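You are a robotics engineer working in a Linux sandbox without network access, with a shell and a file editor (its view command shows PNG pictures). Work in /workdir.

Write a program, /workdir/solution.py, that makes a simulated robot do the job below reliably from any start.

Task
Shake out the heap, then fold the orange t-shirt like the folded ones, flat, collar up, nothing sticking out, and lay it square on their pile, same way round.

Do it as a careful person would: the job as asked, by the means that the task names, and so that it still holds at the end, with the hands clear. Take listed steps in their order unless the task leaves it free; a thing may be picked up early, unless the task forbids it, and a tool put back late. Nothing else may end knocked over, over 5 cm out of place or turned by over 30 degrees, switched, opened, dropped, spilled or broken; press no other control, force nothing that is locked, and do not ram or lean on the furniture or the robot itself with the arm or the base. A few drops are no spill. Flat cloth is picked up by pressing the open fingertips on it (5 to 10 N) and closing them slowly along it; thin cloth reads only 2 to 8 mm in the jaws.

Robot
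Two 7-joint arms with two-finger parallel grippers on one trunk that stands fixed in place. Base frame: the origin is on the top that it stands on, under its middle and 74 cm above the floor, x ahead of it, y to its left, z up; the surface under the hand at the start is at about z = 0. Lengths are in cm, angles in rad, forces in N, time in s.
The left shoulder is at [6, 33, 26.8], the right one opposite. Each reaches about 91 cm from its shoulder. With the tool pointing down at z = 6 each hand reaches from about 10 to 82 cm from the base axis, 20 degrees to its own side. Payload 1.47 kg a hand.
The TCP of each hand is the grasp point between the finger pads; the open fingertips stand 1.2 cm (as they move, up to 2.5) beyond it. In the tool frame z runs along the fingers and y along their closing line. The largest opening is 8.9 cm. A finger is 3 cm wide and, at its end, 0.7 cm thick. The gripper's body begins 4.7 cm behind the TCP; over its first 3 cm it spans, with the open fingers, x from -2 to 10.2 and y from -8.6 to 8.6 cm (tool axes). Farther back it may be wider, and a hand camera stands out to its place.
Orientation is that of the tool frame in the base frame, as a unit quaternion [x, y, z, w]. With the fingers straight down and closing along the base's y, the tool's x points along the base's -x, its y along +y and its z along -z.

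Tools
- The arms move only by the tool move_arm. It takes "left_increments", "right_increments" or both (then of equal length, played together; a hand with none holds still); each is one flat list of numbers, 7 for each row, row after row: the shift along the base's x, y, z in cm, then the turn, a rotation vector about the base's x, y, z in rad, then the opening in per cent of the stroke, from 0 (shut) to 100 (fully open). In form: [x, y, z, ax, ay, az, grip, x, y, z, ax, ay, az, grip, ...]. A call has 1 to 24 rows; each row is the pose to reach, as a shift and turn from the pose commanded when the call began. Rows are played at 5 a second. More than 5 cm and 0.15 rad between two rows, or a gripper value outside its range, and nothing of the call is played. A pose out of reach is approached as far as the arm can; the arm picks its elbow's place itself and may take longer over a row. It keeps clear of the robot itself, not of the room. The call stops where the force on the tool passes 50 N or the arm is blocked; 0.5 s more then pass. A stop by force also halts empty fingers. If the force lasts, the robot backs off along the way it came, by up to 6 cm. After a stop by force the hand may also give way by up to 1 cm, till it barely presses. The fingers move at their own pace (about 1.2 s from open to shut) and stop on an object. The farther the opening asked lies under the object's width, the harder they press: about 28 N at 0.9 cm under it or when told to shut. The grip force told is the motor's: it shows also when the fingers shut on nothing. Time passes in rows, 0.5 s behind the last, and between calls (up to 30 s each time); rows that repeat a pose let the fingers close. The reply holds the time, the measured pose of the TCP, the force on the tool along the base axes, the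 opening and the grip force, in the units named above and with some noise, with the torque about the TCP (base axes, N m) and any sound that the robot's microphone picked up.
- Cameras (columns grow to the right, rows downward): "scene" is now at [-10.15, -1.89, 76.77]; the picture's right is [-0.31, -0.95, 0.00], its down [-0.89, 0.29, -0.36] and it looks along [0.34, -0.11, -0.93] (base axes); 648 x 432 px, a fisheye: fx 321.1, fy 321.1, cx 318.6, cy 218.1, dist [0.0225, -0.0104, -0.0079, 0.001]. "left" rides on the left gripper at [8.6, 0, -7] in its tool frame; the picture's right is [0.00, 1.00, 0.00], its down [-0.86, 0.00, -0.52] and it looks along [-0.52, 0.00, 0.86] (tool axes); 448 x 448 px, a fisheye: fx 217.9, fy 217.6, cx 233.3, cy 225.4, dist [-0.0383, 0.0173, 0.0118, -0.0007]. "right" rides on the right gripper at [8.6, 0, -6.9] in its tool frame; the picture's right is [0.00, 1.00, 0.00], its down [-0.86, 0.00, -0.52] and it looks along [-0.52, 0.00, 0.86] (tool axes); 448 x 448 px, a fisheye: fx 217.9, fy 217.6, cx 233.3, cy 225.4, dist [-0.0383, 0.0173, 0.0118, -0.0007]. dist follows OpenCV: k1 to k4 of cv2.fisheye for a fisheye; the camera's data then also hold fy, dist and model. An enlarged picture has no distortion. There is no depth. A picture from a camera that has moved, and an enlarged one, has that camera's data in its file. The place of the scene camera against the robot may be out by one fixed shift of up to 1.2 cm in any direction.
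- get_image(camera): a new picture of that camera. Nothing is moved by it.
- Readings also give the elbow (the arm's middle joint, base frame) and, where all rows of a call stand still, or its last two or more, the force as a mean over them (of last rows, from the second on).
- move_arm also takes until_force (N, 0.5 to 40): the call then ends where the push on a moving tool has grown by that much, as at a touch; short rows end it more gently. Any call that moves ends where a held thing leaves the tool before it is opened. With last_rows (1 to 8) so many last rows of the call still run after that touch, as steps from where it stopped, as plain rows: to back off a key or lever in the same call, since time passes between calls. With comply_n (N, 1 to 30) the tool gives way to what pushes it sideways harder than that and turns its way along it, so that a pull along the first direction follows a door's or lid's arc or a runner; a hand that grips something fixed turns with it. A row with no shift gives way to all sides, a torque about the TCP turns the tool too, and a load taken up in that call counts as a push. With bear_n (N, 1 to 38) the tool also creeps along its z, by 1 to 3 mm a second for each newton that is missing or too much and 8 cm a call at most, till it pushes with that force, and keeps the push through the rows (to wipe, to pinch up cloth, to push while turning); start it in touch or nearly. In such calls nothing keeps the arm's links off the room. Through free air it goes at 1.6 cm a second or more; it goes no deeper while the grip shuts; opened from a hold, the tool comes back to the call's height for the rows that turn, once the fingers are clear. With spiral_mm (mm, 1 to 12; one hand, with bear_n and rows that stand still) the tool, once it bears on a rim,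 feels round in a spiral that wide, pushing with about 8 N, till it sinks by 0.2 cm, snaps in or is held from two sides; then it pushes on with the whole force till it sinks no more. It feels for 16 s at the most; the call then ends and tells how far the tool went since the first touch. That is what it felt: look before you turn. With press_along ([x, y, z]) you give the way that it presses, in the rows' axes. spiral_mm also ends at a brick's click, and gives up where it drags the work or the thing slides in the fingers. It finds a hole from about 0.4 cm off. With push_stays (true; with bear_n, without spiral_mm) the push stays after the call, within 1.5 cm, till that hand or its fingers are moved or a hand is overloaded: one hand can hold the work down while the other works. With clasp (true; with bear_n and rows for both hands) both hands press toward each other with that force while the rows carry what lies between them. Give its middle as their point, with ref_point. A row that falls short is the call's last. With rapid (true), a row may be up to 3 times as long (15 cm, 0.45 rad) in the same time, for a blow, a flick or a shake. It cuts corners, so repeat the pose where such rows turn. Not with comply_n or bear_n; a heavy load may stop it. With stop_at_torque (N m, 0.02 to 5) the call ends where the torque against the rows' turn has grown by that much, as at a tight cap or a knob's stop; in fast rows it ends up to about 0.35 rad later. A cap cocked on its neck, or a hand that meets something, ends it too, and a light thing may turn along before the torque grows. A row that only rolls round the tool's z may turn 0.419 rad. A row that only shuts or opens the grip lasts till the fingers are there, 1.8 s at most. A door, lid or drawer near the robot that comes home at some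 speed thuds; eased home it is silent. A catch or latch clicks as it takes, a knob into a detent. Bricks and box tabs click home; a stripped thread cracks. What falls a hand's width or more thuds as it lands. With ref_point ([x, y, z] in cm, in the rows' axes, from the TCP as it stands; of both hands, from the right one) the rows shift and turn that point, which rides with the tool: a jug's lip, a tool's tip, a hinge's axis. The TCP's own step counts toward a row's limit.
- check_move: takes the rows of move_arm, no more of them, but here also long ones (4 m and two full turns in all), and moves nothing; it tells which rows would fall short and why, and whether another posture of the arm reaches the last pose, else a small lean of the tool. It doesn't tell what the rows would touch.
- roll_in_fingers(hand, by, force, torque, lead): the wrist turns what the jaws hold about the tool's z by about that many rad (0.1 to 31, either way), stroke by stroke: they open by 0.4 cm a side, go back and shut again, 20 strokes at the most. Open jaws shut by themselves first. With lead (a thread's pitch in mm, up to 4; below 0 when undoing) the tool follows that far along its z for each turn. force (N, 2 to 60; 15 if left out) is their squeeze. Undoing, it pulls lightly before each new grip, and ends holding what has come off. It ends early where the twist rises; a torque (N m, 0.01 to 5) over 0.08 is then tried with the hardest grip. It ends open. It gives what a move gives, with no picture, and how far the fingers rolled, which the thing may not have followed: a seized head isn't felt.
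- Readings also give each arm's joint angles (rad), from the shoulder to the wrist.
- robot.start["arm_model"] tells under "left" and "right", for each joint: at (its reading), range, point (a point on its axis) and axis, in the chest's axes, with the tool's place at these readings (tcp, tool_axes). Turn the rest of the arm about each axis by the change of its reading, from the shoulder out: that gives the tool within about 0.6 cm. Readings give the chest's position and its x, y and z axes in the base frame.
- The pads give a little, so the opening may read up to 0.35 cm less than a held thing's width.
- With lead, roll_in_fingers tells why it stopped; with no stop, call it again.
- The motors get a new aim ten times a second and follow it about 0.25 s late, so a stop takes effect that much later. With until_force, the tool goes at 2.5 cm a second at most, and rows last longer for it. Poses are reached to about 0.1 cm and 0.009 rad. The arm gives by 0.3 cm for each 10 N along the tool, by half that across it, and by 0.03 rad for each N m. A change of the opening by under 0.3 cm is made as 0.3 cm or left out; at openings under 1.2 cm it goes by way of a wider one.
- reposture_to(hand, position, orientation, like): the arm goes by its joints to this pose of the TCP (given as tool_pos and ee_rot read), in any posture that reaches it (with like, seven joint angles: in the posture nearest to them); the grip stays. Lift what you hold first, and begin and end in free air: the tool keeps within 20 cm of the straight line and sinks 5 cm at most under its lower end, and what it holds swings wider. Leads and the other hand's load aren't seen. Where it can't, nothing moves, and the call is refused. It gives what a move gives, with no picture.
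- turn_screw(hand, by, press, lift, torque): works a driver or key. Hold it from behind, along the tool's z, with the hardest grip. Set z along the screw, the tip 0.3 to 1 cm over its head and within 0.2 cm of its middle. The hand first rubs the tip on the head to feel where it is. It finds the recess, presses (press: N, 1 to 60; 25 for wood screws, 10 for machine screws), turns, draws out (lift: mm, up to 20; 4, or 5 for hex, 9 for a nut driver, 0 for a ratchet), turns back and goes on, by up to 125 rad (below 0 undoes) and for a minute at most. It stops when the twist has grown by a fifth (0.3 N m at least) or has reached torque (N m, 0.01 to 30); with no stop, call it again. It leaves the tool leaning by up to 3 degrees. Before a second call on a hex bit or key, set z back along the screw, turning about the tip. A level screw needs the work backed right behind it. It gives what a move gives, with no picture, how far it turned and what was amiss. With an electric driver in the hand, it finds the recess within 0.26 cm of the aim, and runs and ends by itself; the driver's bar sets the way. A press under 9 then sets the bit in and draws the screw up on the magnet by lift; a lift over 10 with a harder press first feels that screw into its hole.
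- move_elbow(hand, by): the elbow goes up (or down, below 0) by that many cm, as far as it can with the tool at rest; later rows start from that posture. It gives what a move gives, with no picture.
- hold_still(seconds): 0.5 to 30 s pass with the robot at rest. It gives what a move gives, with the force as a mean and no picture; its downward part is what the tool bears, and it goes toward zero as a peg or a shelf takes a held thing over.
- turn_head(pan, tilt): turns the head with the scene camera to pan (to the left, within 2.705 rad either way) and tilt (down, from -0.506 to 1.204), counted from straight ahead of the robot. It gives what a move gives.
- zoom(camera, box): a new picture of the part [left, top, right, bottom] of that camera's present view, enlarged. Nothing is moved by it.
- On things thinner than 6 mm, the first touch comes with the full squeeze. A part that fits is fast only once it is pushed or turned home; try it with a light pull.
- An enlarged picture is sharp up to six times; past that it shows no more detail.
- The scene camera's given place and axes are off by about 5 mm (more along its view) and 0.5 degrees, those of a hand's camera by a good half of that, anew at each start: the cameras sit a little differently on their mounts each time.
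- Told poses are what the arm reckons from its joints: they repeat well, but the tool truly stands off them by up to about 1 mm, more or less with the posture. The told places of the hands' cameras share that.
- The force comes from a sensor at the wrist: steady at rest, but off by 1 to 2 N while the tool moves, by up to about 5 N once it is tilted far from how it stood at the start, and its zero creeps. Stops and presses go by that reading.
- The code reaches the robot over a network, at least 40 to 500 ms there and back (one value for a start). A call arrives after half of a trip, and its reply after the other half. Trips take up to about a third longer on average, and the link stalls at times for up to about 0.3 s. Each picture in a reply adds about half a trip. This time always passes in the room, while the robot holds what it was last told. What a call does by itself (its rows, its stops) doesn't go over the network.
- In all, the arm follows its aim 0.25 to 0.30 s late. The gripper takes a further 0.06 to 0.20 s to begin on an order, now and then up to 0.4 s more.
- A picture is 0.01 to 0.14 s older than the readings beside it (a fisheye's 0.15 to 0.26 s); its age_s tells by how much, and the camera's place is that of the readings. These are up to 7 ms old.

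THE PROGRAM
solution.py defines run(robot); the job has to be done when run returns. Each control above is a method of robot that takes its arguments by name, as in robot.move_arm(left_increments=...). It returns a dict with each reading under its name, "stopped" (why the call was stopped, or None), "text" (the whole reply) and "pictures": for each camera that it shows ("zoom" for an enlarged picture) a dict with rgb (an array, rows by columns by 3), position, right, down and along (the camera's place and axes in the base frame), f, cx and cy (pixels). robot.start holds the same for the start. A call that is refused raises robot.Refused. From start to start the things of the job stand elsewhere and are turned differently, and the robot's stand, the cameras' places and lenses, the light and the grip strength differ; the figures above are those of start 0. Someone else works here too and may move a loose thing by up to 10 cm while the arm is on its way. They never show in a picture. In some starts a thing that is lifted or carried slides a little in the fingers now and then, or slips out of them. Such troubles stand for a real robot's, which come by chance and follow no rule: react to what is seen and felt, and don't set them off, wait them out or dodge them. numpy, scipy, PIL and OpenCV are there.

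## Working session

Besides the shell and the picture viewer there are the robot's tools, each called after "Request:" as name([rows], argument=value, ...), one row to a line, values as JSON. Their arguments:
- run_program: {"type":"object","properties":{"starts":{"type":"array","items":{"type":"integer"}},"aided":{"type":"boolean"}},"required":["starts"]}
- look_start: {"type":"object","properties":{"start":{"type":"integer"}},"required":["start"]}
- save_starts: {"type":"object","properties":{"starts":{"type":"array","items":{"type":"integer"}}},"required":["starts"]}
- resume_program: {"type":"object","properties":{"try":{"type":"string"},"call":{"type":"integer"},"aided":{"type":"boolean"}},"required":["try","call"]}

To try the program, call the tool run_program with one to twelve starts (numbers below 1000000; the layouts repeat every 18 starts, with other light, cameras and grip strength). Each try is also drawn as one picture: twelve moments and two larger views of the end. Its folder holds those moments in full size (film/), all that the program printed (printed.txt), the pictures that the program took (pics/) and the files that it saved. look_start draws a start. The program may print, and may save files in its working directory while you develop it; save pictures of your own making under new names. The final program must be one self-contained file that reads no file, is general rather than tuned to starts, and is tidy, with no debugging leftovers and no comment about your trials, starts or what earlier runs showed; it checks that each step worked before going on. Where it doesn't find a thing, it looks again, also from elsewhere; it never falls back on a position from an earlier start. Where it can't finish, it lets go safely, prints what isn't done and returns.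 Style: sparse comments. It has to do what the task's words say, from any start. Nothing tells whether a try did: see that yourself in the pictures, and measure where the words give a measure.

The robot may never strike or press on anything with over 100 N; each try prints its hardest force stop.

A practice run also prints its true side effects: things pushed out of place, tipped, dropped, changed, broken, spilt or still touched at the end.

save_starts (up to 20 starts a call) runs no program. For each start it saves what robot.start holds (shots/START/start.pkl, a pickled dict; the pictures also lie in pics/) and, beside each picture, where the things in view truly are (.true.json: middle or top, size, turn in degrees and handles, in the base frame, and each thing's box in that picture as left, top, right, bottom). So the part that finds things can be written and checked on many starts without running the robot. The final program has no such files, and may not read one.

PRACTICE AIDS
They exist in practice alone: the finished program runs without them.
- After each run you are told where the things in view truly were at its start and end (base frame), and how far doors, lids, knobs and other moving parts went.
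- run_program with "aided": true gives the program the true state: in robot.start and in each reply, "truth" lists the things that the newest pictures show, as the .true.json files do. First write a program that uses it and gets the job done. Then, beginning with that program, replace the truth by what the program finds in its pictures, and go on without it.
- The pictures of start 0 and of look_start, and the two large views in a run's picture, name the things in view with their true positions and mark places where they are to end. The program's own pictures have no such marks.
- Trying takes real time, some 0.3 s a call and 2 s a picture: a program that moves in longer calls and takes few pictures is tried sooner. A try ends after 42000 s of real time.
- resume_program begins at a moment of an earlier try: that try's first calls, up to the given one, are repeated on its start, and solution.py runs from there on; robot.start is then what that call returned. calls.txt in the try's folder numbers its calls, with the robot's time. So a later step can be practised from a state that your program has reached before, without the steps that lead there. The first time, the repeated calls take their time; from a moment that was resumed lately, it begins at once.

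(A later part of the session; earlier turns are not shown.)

View /workdir/pics/m0.png

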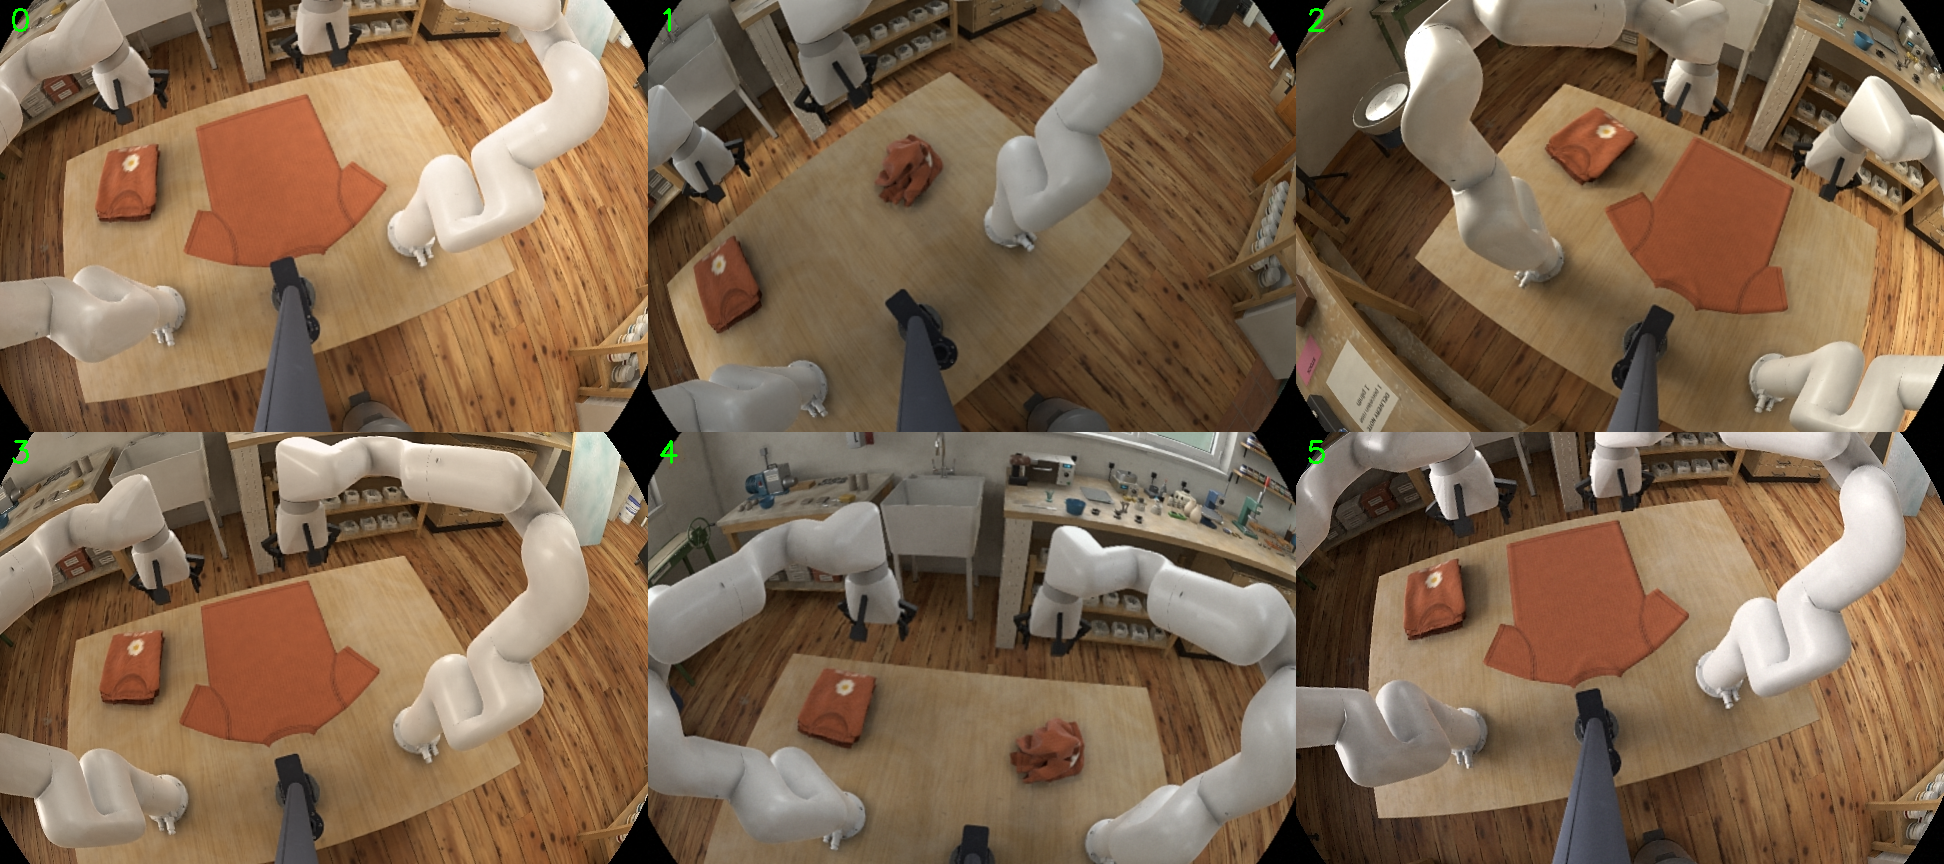

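View /workdir/pics/m1.png

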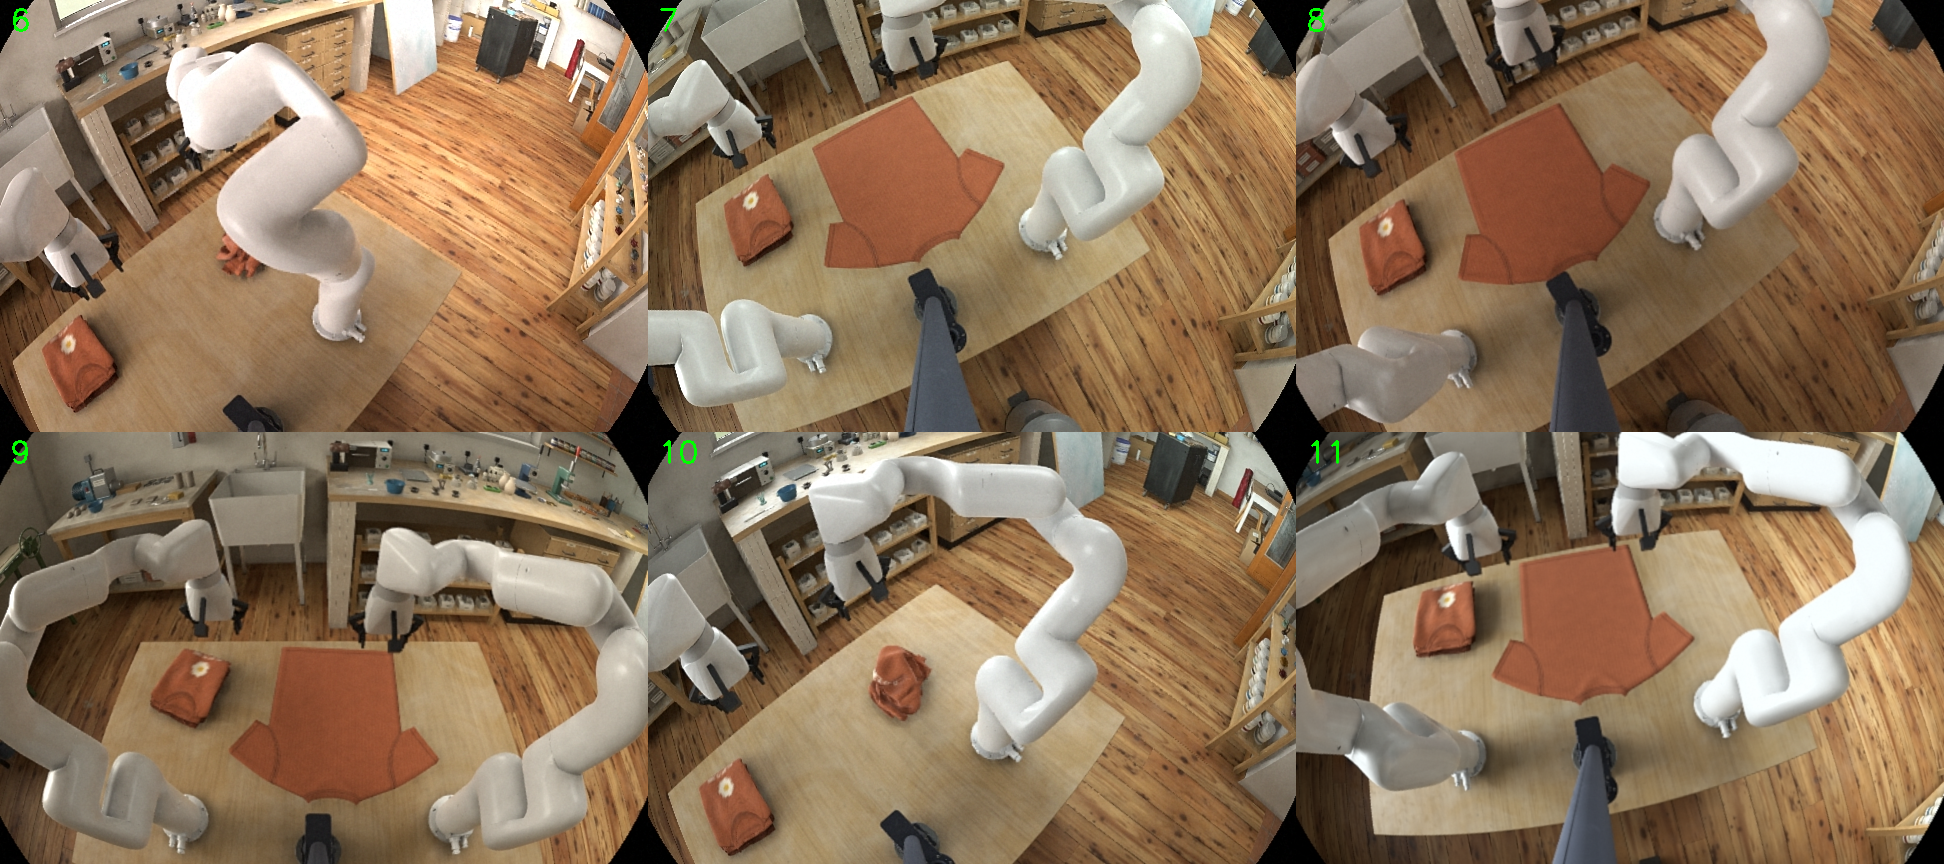

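View /workdir/pics/m2.png

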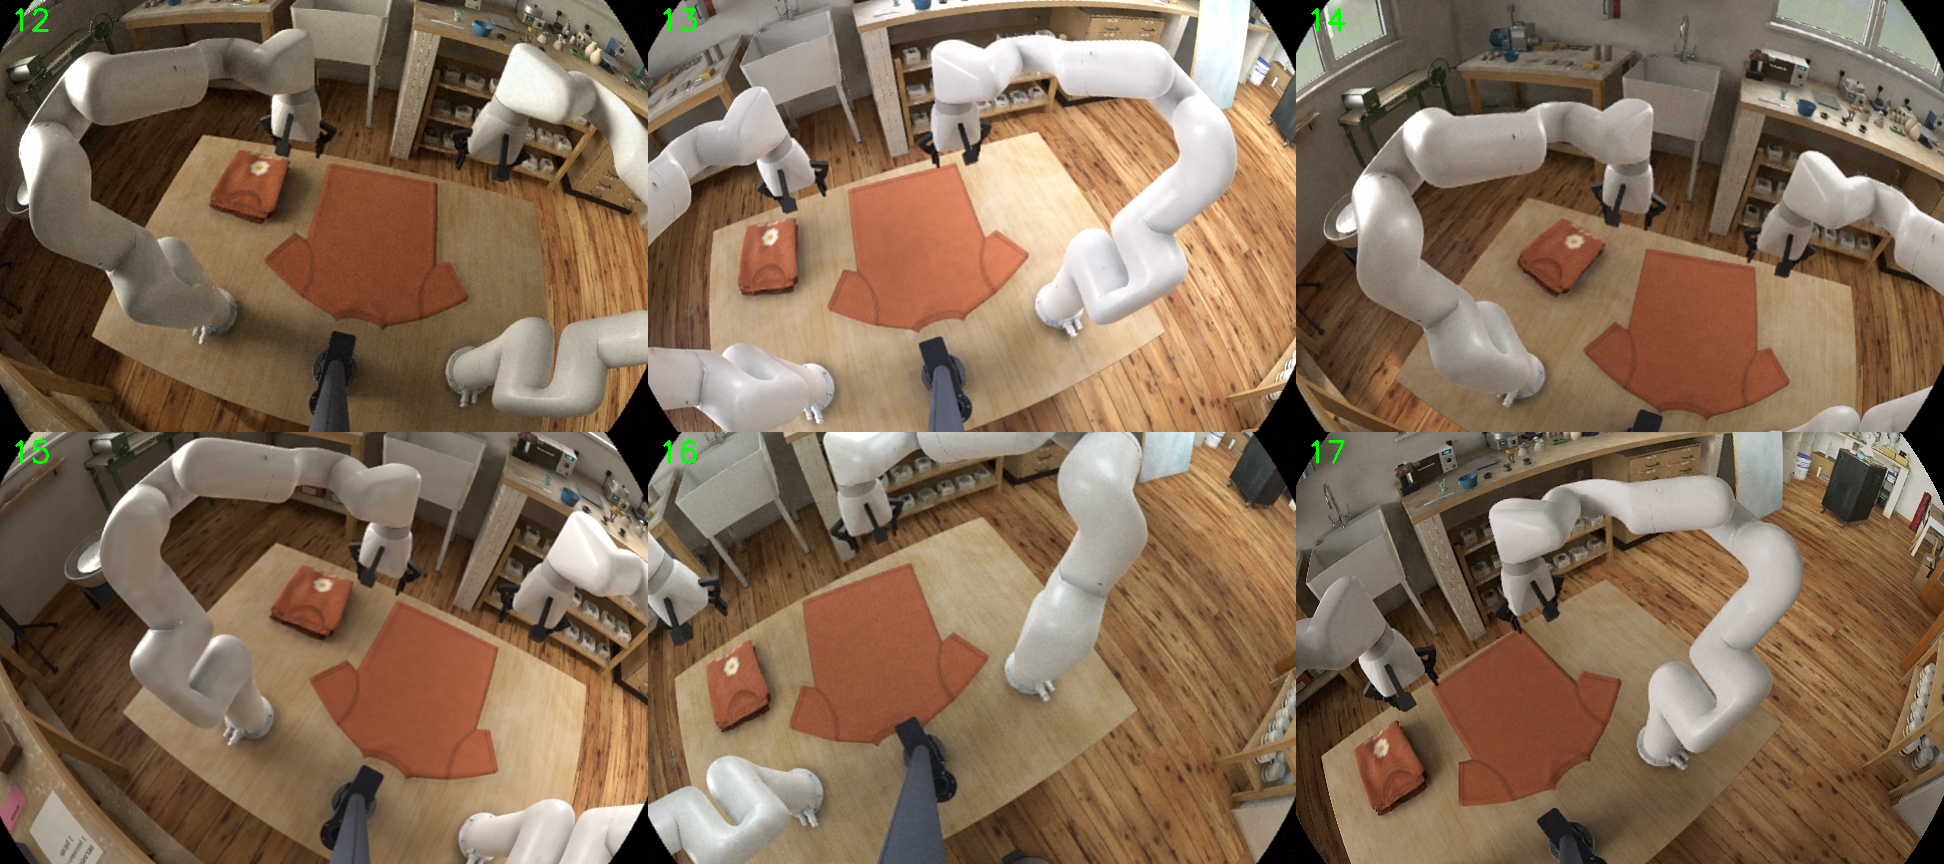

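Request:
save_starts(starts=[18,19,20,22,24,28,37,40,42,46,1000,1001,1002,1003,1004,1005,1006,1007,1008,1009])

```text
shots/18: start.pkl, pics/000_scene.true.json, pics/000_right.true.json, pics/000_left.true.json
shots/19: start.pkl, pics/000_scene.true.json, pics/000_right.true.json, pics/000_left.true.json
shots/20: start.pkl, pics/000_scene.true.json, pics/000_right.true.json, pics/000_left.true.json
shots/22: start.pkl, pics/000_scene.true.json, pics/000_right.true.json, pics/000_left.true.json
shots/24: start.pkl, pics/000_scene.true.json, pics/000_right.true.json, pics/000_left.true.json
shots/28: start.pkl, pics/000_scene.true.json, pics/000_right.true.json, pics/000_left.true.json
shots/37: start.pkl, pics/000_scene.true.json, pics/000_right.true.json, pics/000_left.true.json
shots/40: start.pkl, pics/000_scene.true.json, pics/000_right.true.json, pics/000_left.true.json
shots/42: start.pkl, pics/000_scene.true.json, pics/000_right.true.json, pics/000_left.true.json
shots/46: start.pkl, pics/000_scene.true.json, pics/000_right.true.json, pics/000_left.true.json
shots/1000: start.pkl, pics/000_scene.true.json, pics/000_right.true.json, pics/000_left.true.json
shots/1001: start.pkl, pics/000_scene.true.json, pics/000_right.true.json, pics/000_left.true.json
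shots/1002: start.pkl, pics/000_scene.true.json, pics/000_right.true.json, pics/000_left.true.json
shots/1003: start.pkl, pics/000_scene.true.json, pics/000_right.true.json, pics/000_left.true.json
shots/1004: start.pkl, pics/000_scene.true.json, pics/000_right.true.json, pics/000_left.true.json
shots/1005: start.pkl, pics/000_scene.true.json, pics/000_right.true.json, pics/000_left.true.json
shots/1006: start.pkl, pics/000_scene.true.json, pics/000_right.true.json, pics/000_left.true.json
shots/1007: start.pkl, pics/000_scene.true.json, pics/000_right.true.json, pics/000_left.true.json
shots/1008: start.pkl, pics/000_scene.true.json, pics/000_right.true.json, pics/000_left.true.json
shots/1009: start.pkl, pics/000_scene.true.json, pics/000_right.true.json, pics/000_left.true.json
```

```bash
cd /workdir; python3 -c "
import pickle, numpy as np, cv2, json
for i in [0,18,1,19,37,1009,2,20,4,22,40,6,24,42,10,28,46,1000,1001,1002,1003,1004,1005,1006,1007,1008]:
    s=pickle.load(open(f'shots/{i}/start.pkl','rb'))
    t=json.load(open(f'shots/{i}/pics/000_scene.true.json'))['things']
    print(i,i%18,s['head pan, tilt'],s['left_tool_pos'],[(a['centre'],a.get('neck'),a.get('yaw'),a.get('lies_open')) for a in t])
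"; cat runs/002_start1/*.txt 2>/dev/null; ls runs runs/*
```

```text
0 0 [-0.312, 1.201] [42.02, 19.32, 29.4] [([31.7, -3.8, 0.2], [9.3, -4.2, 0.2], None, 1.0), ([45.2, 37.6, 3.1], None, 78.0, None), ([44.5, 39.0, 1.0], None, 75.0, None)]
18 0 [-0.595, 1.201] [37.33, 12.12, 33.65] [([31.7, -3.8, 0.2], [9.3, -4.2, 0.2], None, 1.0), ([45.2, 37.6, 3.1], None, 78.0, None), ([44.5, 39.0, 1.0], None, 75.0, None)]
1 1 [-0.712, 1.154] [43.74, 15.14, 28.08] [([35.2, -22.9, 3.5], [27.3, -17.4, 0.1], None, 0.17), ([42.8, 39.5, 3.1], None, 87.0, None), ([42.0, 40.6, 1.0], None, 84.0, None)]
19 1 [0.03, 0.972] [41.62, 20.22, 29.23] [([35.2, -22.9, 3.5], [27.3, -17.4, 0.1], None, 0.17), ([42.8, 39.5, 3.1], None, 87.0, None), ([42.0, 40.6, 1.0], None, 84.0, None)]
37 1 [0.024, 0.911] [43.21, 16.67, 29.34] [([35.2, -22.9, 3.5], [27.3, -17.4, 0.1], None, 0.17), ([42.8, 39.5, 3.1], None, 87.0, None), ([42.0, 40.6, 1.0], None, 84.0, None)]
1009 1 [-0.049, 1.03] [42.05, 19.32, 24.1] [([35.2, -22.9, 3.5], [27.3, -17.4, 0.1], None, 0.17), ([42.8, 39.5, 3.1], None, 87.0, None), ([42.0, 40.6, 1.0], None, 84.0, None)]
2 2 [0.515, 1.093] [44.0, 14.42, 25.64] [([37.4, -2.9, 0.2], [15.0, -1.9, 0.2], None, 1.0), ([43.9, 39.9, 3.1], None, 76.0, None), ([43.1, 41.2, 1.0], None, 74.0, None)]
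20 2 [-0.522, 0.948] [41.96, 19.51, 27.38] [([37.4, -2.9, 0.2], [15.0, -1.9, 0.2], None, 1.0), ([43.9, 39.9, 3.1], None, 76.0, None), ([43.1, 41.2, 1.0], None, 74.0, None)]
4 4 [0.124, 0.831] [39.3, 24.35, 31.83] [([30.2, -17.9, 3.5], [22.3, -12.4, 0.1], None, 0.17), ([37.2, 43.6, 3.1], None, 89.0, None), ([36.3, 44.5, 1.0], None, 86.0, None)]
22 4 [0.272, 1.038] [46.68, 25.55, 30.4] [([30.2, -17.8, 3.5], [22.3, -12.4, 0.1], None, 0.17), ([37.2, 43.6, 3.1], None, 89.0, None), ([36.2, 44.5, 1.0], None, 86.0, None)]
40 4 [-0.358, 0.902] [49.08, 32.27, 24.87] [([30.2, -17.9, 3.5], [22.3, -12.4, 0.1], None, 0.17), ([37.2, 43.6, 3.1], None, 89.0, None), ([36.3, 44.5, 1.0], None, 86.0, None)]
6 6 [-0.85, 0.878] [38.91, 4.07, 28.15] [([40.2, -32.8, 3.5], [32.3, -27.4, 0.1], None, 0.17), ([46.7, 29.1, 3.1], None, 93.0, None), ([45.6, 29.7, 1.0], None, 90.0, None)]
24 6 [-0.922, 0.602] [55.9, 3.36, 27.69] [([40.2, -32.9, 3.5], [32.3, -27.4, 0.1], None, 0.17), ([46.7, 29.0, 3.1], None, 93.0, None), ([45.6, 29.6, 1.0], None, 90.0, None)]
42 6 [-0.894, 1.052] [39.02, 3.2, 33.08] [([40.2, -32.9, 3.5], [32.3, -27.4, 0.1], None, 0.17), ([46.7, 29.0, 3.1], None, 93.0, None), ([45.6, 29.6, 1.0], None, 90.0, None)]
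10 10 [-0.796, 0.93] [38.52, 7.12, 33.26] [([36.8, -26.2, 3.5], [44.7, -31.6, 0.1], None, 0.16), ([39.2, 34.9, 3.1], None, 87.0, None), ([38.3, 36.0, 1.0], None, 85.0, None)]
28 10 [-0.613, 1.063] [37.25, 12.23, 33.87] [([36.8, -26.2, 3.5], [44.7, -31.6, 0.1], None, 0.16), ([39.2, 34.9, 3.1], None, 87.0, None), ([38.3, 36.0, 1.0], None, 85.0, None)]
46 10 [0.185, 1.073] [44.25, 13.7, 23.85] [([36.8, -26.2, 3.5], [44.7, -31.6, 0.1], None, 0.16), ([39.2, 34.9, 3.1], None, 87.0, None), ([38.3, 36.0, 1.0], None, 85.0, None)]
1000 10 [-0.223, 0.592] [44.68, 12.15, 26.56] [([36.8, -26.2, 3.5], [44.7, -31.6, 0.1], None, 0.16), ([39.2, 34.9, 3.1], None, 87.0, None), ([38.3, 36.0, 1.0], None, 85.0, None)]
1001 11 [0.353, 1.201] [35.54, 16.47, 33.86] [([37.5, -4.9, 0.2], [15.1, -4.7, 0.2], None, 1.0), ([47.6, 37.0, 3.1], None, 89.0, None), ([46.7, 37.9, 1.0], None, 87.0, None)]
1002 12 [-0.166, 1.169] [43.36, 16.29, 25.03] [([36.5, -2.5, 0.2], [14.1, -3.3, 0.2], None, 1.0), ([46.7, 37.0, 3.1], None, 89.0, None), ([45.7, 37.9, 1.0], None, 87.0, None)]
1003 13 [0.48, 0.84] [34.45, 18.62, 34.21] [([35.8, -4.7, 0.2], [13.4, -3.3, 0.2], None, 1.0), ([46.6, 39.8, 3.1], None, 83.0, None), ([45.8, 41.3, 1.0], None, 80.0, None)]
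1004 14 [-0.546, 1.201] [47.29, 24.77, 23.32] [([34.5, -5.1, 0.2], [12.3, -8.0, 0.2], None, 1.0), ([44.8, 39.6, 3.1], None, 76.0, None), ([44.0, 40.9, 1.0], None, 73.0, None)]
1005 15 [-0.003, 1.061] [41.73, 19.96, 25.44] [([35.4, -2.7, 0.2], [13.0, -2.8, 0.2], None, 1.0), ([47.0, 37.6, 3.1], None, 98.0, None), ([45.6, 37.6, 1.0], None, 95.0, None)]
1006 16 [-0.29, 1.185] [57.8, 32.82, 24.09] [([30.7, -0.2, 0.2], [8.6, 3.3, 0.2], None, 1.0), ([42.9, 41.7, 3.1], None, 91.0, None), ([41.9, 42.4, 1.0], None, 89.0, None)]
1007 17 [-0.166, 1.201] [44.34, 13.26, 25.44] [([37.8, -8.9, 0.2], [15.4, -10.2, 0.2], None, 1.0), ([45.6, 33.0, 3.1], None, 93.0, None), ([44.5, 33.5, 1.0], None, 90.0, None)]
1008 0 [-0.15, 1.091] [42.26, 18.87, 24.01] [([31.7, -3.8, 0.2], [9.3, -4.2, 0.2], None, 1.0), ([45.2, 37.6, 3.1], None, 78.0, None), ([44.5, 39.0, 1.0], None, 75.0, None)]
runs:
002_start1

runs/002_start1:
pics
```

```bash
cd /workdir; mkdir -p dev; cat > dev/base.py <<'EOF'
import time
import numpy as np
import cv2
from scipy import ndimage
from scipy.spatial.transform import Rotation as Rot

HANDS = ("left", "right")


def project(pic, pts):
    d = np.asarray(pts, float) - np.asarray(pic["position"])
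    x, y, z = d @ np.asarray(pic["right"]), d @ np.asarray(pic["down"]), d @ np.asarray(pic["along"])
    if pic.get("model") == "fisheye":
        r = np.hypot(x, y) + 1e-9
        t = np.arctan2(r, z)
        k = pic["dist"]
        s = t * (1 + k[0] * t**2 + k[1] * t**4 + k[2] * t**6 + k[3] * t**8) / r
        s = np.where(t < 1.35, s, 1e3)
    else:
        s = 1 / np.maximum(z, 1e-3)
    return np.stack([pic["cx"] + pic["f"] * x * s, pic["cy"] + pic.get("fy", pic["f"]) * y * s], -1)


def topview(pic, z=0.0, x0=-5, x1=75, y0=-65, y1=65, ppc=6):
    xs = x1 - np.arange(int((x1 - x0) * ppc)) / ppc
    ys = y1 - np.arange(int((y1 - y0) * ppc)) / ppc
    X, Y = np.meshgrid(xs, ys, indexing="ij")
    uv = project(pic, np.stack([X, Y, np.full_like(X, z)], -1)).astype(np.float32)
    return cv2.remap(pic["rgb"], uv[..., 0], uv[..., 1], cv2.INTER_CUBIC)


def down(yaw=0.0):
    return Rot.from_rotvec([0, 0, yaw]) * Rot.from_quat([0, 1, 0, 0])
EOF
cat dev/base.py > solution.py; cat >> solution.py <<'EOF'


def run(robot):
    import os
    print(os.getcwd(), [a for a in dir(robot) if not a.startswith('_')])
    t = time.time()
    r = robot.turn_head(pan=0, tilt=1.15)
    print(time.time() - t, r["text"], list(r["pictures"]), [k for k in r])
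    rows_l, rows_r = [], []
    for i in range(1, 9):
        rows_l += [0, 3.5 * i, 1.0 * i, 0, 0, 0, 100]
        rows_r += [0, -3.5 * i, 1.0 * i, 0, 0, 0, 100]
    t = time.time()
    r = robot.move_arm(left_increments=rows_l, right_increments=rows_r)
    print(time.time() - t, r["text"], list(r["pictures"]))
    t = time.time()
    r = robot.get_image(camera="scene")
    print(time.time() - t, r["text"], list(r["pictures"]))
    print(r.get("truth"))
    p = r["pictures"]["scene"]
    cv2.imwrite("top.png", topview(p)[:, :, ::-1])
    for name, c, h in (("pile", [45, 38, 4], 55), ("shirt", [35, -3, 0], 130)):
        u, v = project(p, c)
        t = time.time()
        r = robot.zoom(camera="scene", box=[int(u - h), int(v - h), int(u + h), int(v + h)])
        z = r["pictures"]["zoom"]
        print(time.time() - t, r["text"], {k: (v if k != "rgb" else v.shape) for k, v in z.items()})
        cv2.imwrite(f"top_{name}.png", topview(z, c[2], ppc=10)[:, :, ::-1])
    r = robot.check_move(left_increments=[-30, -40, -30, 0, 0, 0, 100])
    print(r)
EOF
```

```text
(no output)
```

Request:
run_program(starts=[0], aided=true)

```text
start 0: the program ran to its end; ended at 6 s after 6 calls; force stops 0; side effects: none; picture: runs/004_start0/film.png
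truly, at the start (base frame, cm): orange t-shirt middle [31.7, -3.8, 0.2], its own corners (two of the hem, then the upper outer ends) [[57.4, 14.8, 0.2], [57.9, -21.7, 0.3], [19.4, -31.5, 0.3], [18.6, 23.4, 0.3]], the middle of its top edge [9.3, -4.2, 0.2], 100% lying open; folded orange t-shirt middle [45.2, 37.6, 3.1], turned 78.0 degrees; folded orange t-shirt middle [44.5, 39.0, 1.0], turned 75.0 degrees
truly, at the end (base frame, cm): orange t-shirt middle [31.7, -3.8, 0.2], its own corners (two of the hem, then the upper outer ends) [[57.4, 14.8, 0.2], [57.9, -21.7, 0.3], [19.4, -31.5, 0.3], [18.6, 23.4, 0.3]], the middle of its top edge [9.3, -4.2, 0.2], 100% lying open; folded orange t-shirt middle [45.2, 37.6, 3.1], turned 78.0 degrees; folded orange t-shirt middle [44.5, 39.0, 1.0], turned 75.0 degrees
, 0.0, 0.001]
right_ft_force: [0.0, -0.1, -0.1]
right_moment: [0.0, 0.0, 0.0]
right_opening: 8.88
right_grasp_force: 0.1
right_joint angles: [1.121, -0.834, -0.955, 1.908, -0.661, 1.752, -2.92]
right_elbow: [1.31, -52.61, 48.7]
left joints allow a turn about the tool's z of: [0.698, -6.283]
right joints allow a turn about the tool's z of: [6.283, -0.698]
chest position: [0.01, 0.0, 26.81]
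chest axes: [[1.0, 0.0, 0.0], [0.0, 1.0, 0.0], [0.0, 0.0, 1.0]]
head pan, tilt: [0.0, 1.15] []
2.8638975620269775 taken ['scene']
[{'name': 'orange t-shirt', 'centre': [31.7, -3.8, 0.2], 'corners': [[19.4, -31.5, 0.3], [57.9, -21.7, 0.3], [57.4, 14.8, 0.2], [18.6, 23.4, 0.3]], 'top_z': 0.7, 'own_corners': [[57.4, 14.8, 0.2], [57.9, -21.7, 0.3], [19.4, -31.5, 0.3], [18.6, 23.4, 0.3]], 'lies_open': 1.0, 'neck': [9.3, -4.2, 0.2]}, {'name': 'folded orange t-shirt', 'centre': [45.2, 37.6, 3.1], 'size': [21.5, 24.4, 2.1], 'yaw': 78.0, 'tilt': 0, 'foot_top_z': [2.1, 4.1]}, {'name': 'folded orange t-shirt', 'centre': [44.5, 39.0, 1.0], 'size': [21.5, 24.4, 2.1], 'yaw': 75.0, 'tilt': 0, 'foot_top_z': [-0.2, 2.2]}]
3.6600160598754883 4.56 times; it has an f, cx and cy of its own {'position': array([-9.410e+00, -1.000e-02,  7.709e+01]), 'right': array([-6.e-04, -1.e+00,  0.e+00]), 'down': array([-9.127e-01,  6.000e-04, -4.086e-01]), 'along': array([ 4.086e-01, -3.000e-04, -9.127e-01]), 'f': 1465.1, 'cx': 989.5, 'cy': 680.9, 'age_s': 0.194, 'rgb': (648, 648, 3)}
3.747452974319458 2.15 times; it has an f, cx and cy of its own {'position': array([-9.410e+00, -1.000e-02,  7.709e+01]), 'right': array([-6.e-04, -1.e+00,  0.e+00]), 'down': array([-9.127e-01,  6.000e-04, -4.086e-01]), 'along': array([ 4.086e-01, -3.000e-04, -9.127e-01]), 'f': 690.0, 'cx': 294.5, 'cy': 414.6, 'age_s': 0.197, 'rgb': (648, 648, 3)}
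{'stopped': None, 'text': 'every row is in reach', 'every row is in reach': '', 'truth': [{'name': 'orange t-shirt', 'centre': [31.7, -3.8, 0.2], 'corners': [[19.4, -31.5, 0.3], [57.9, -21.7, 0.3], [57.4, 14.8, 0.2], [18.6, 23.4, 0.3]], 'top_z': 0.7, 'own_corners': [[57.4, 14.8, 0.2], [57.9, -21.7, 0.3], [19.4, -31.5, 0.3], [18.6, 23.4, 0.3]], 'lies_open': 1.0, 'neck': [9.3, -4.2, 0.2]}, {'name': 'folded orange t-shirt', 'centre': [45.2, 37.6, 3.1], 'size': [21.5, 24.4, 2.1], 'yaw': 78.0, 'tilt': 0, 'foot_top_z': [2.1, 4.1]}, {'name': 'folded orange t-shirt', 'centre': [44.5, 39.0, 1.0], 'size': [21.5, 24.4, 2.1], 'yaw': 75.0, 'tilt': 0, 'foot_top_z': [-0.2, 2.2]}], 'pictures': {}}
```

```bash
cd /workdir; ls -R runs/004_start0; cat runs/004_start0/calls.txt; head -c 2500 runs/004_start0/printed.txt
```

```text
runs/004_start0:
calls.txt
film
film.png
pics
printed.txt
solution.py
top.png
top_pile.png
top_shirt.png

runs/004_start0/film:
00_0s.png
01_0s.png
02_0s.png
03_4s.png
04_4s.png
05_4s.png
06_4s.png
07_4s.png
08_4s.png
09_6s.png
10_6s.png
11_6s.png

runs/004_start0/pics:
000_left.json
000_left.png
000_right.json
000_right.png
000_scene.json
000_scene.png
003_scene.json
003_scene.png
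004_zoom.json
004_zoom.png
005_zoom.json
005_zoom.png
1 1.4 s turn_head
2 4.0 s move_arm
3 4.3 s get_image
4 4.9 s zoom
5 5.6 s zoom
6 6.3 s check_move
/workdir/runs/004_start0 ['Refused', 'start']
5.710840463638306 clock: 1.4
left_tool_pos: [42.01, 19.34, 29.4]
left_ee_rot: [0.001, 1.0, 0.0, 0.0]
left_ft_force: [0.0, 0.0, -0.1]
left_moment: [0.01, 0.0, 0.0]
left_opening: 8.88
left_grasp_force: 0.1
left_joint angles: [0.675, -0.33, -0.271, 2.171, -0.091, 1.29, -2.7]
left_elbow: [3.22, 37.0, 56.21]
right_tool_pos: [41.55, -20.31, 28.33]
right_ee_rot: [0.0, 1.0, 0.0, 0.0]
right_ft_force: [0.0, 0.1, -0.2]
right_moment: [-0.01, 0.0, 0.0]
right_opening: 8.88
right_grasp_force: 0.1
right_joint angles: [1.391, -0.562, -0.845, 2.203, -0.422, 1.354, -2.416]
right_elbow: [7.6, -46.2, 53.41]
chest position: [0.01, 0.0, 26.81]
chest axes: [[1.0, 0.0, 0.0], [0.0, 1.0, 0.0], [0.0, 0.0, 1.0]]
head pan, tilt: [0.0, 1.15] [] ['stopped', 'text', 'clock', 'left_tool_pos', 'left_ee_rot', 'left_ft_force', 'left_moment', 'left_opening', 'left_grasp_force', 'left_joint angles', 'left_elbow', 'right_tool_pos', 'right_ee_rot', 'right_ft_force', 'right_moment', 'right_opening', 'right_grasp_force', 'right_joint angles', 'right_elbow', 'chest position', 'chest axes', 'head pan, tilt', 'truth', 'pictures']
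9.117040395736694 clock: 4.0
left_tool_pos: [41.99, 47.35, 37.4]
left_ee_rot: [0.001, 1.0, -0.001, 0.0]
left_ft_force: [0.0, 0.0, -0.1]
left_moment: [0.01, 0.01, 0.01]
left_opening: 8.88
left_grasp_force: 0.0
left_joint angles: [0.934, -0.627, -0.911, 1.895, -0.482, 1.653, -3.061]
left_elbow: [0.71, 47.19, 52.42]
right_tool_pos: [41.53, -48.36, 36.32]
right_ee_rot: [0.0, 1.0, 0.0, 0.001]
right_ft_force: [0.0, -0.1, -0.1]
right_moment: [0.0, 0.0, 0.0]
right_opening: 8.88
right_grasp_force: 0.1
right_joint angles: [1.121, -0.834, -0.955, 1.908, -0.661, 1.752, -2.92]
right_elbow: [1.31, -52.61, 48.7]
left joints allow a turn about the tool's z of: [0.698, -6.283]
right joints allow a turn about the tool's z of: [6.283, -0.698]
chest position: [0.01, 0.0, 26.81]
chest axes: [[1.0, 0.0, 0.0], [0.0, 1.0, 0.0], [0.0, 0.0, 1.0]]
head pan, tilt: [0.0, 1.15] []
2.8638975620269775 taken ['scene']
[{'name': 'orange t-shirt', 'centre': [31.7, -3.8, 0.2], 'corners': [[19.4, -31.5, 0.3], [57.9, -21.7, 0.3], [57.4, 14.8, 0.2], [18.6, 23.4, 0.3]], 'top_z': 0.7, 'own_corners': [[57.4, 14.8, 0.2], [57.9, -21.7, 0.3], [19.4, -31.5, 0.3], [18.6, 23.4, 0.3]], 'lies_open': 1.0, 'neck': [9.3, -4.2, 0.2]}, {'name': 'folded orange t-shirt', 'centre': [45.2, 37.6, 3.1], 'size': [21.5, 24.4, 2.1], 'yaw': 78.0, 'tilt': 0, 'foot_top_z': [2.1, 4.1]}, {'name': '
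```

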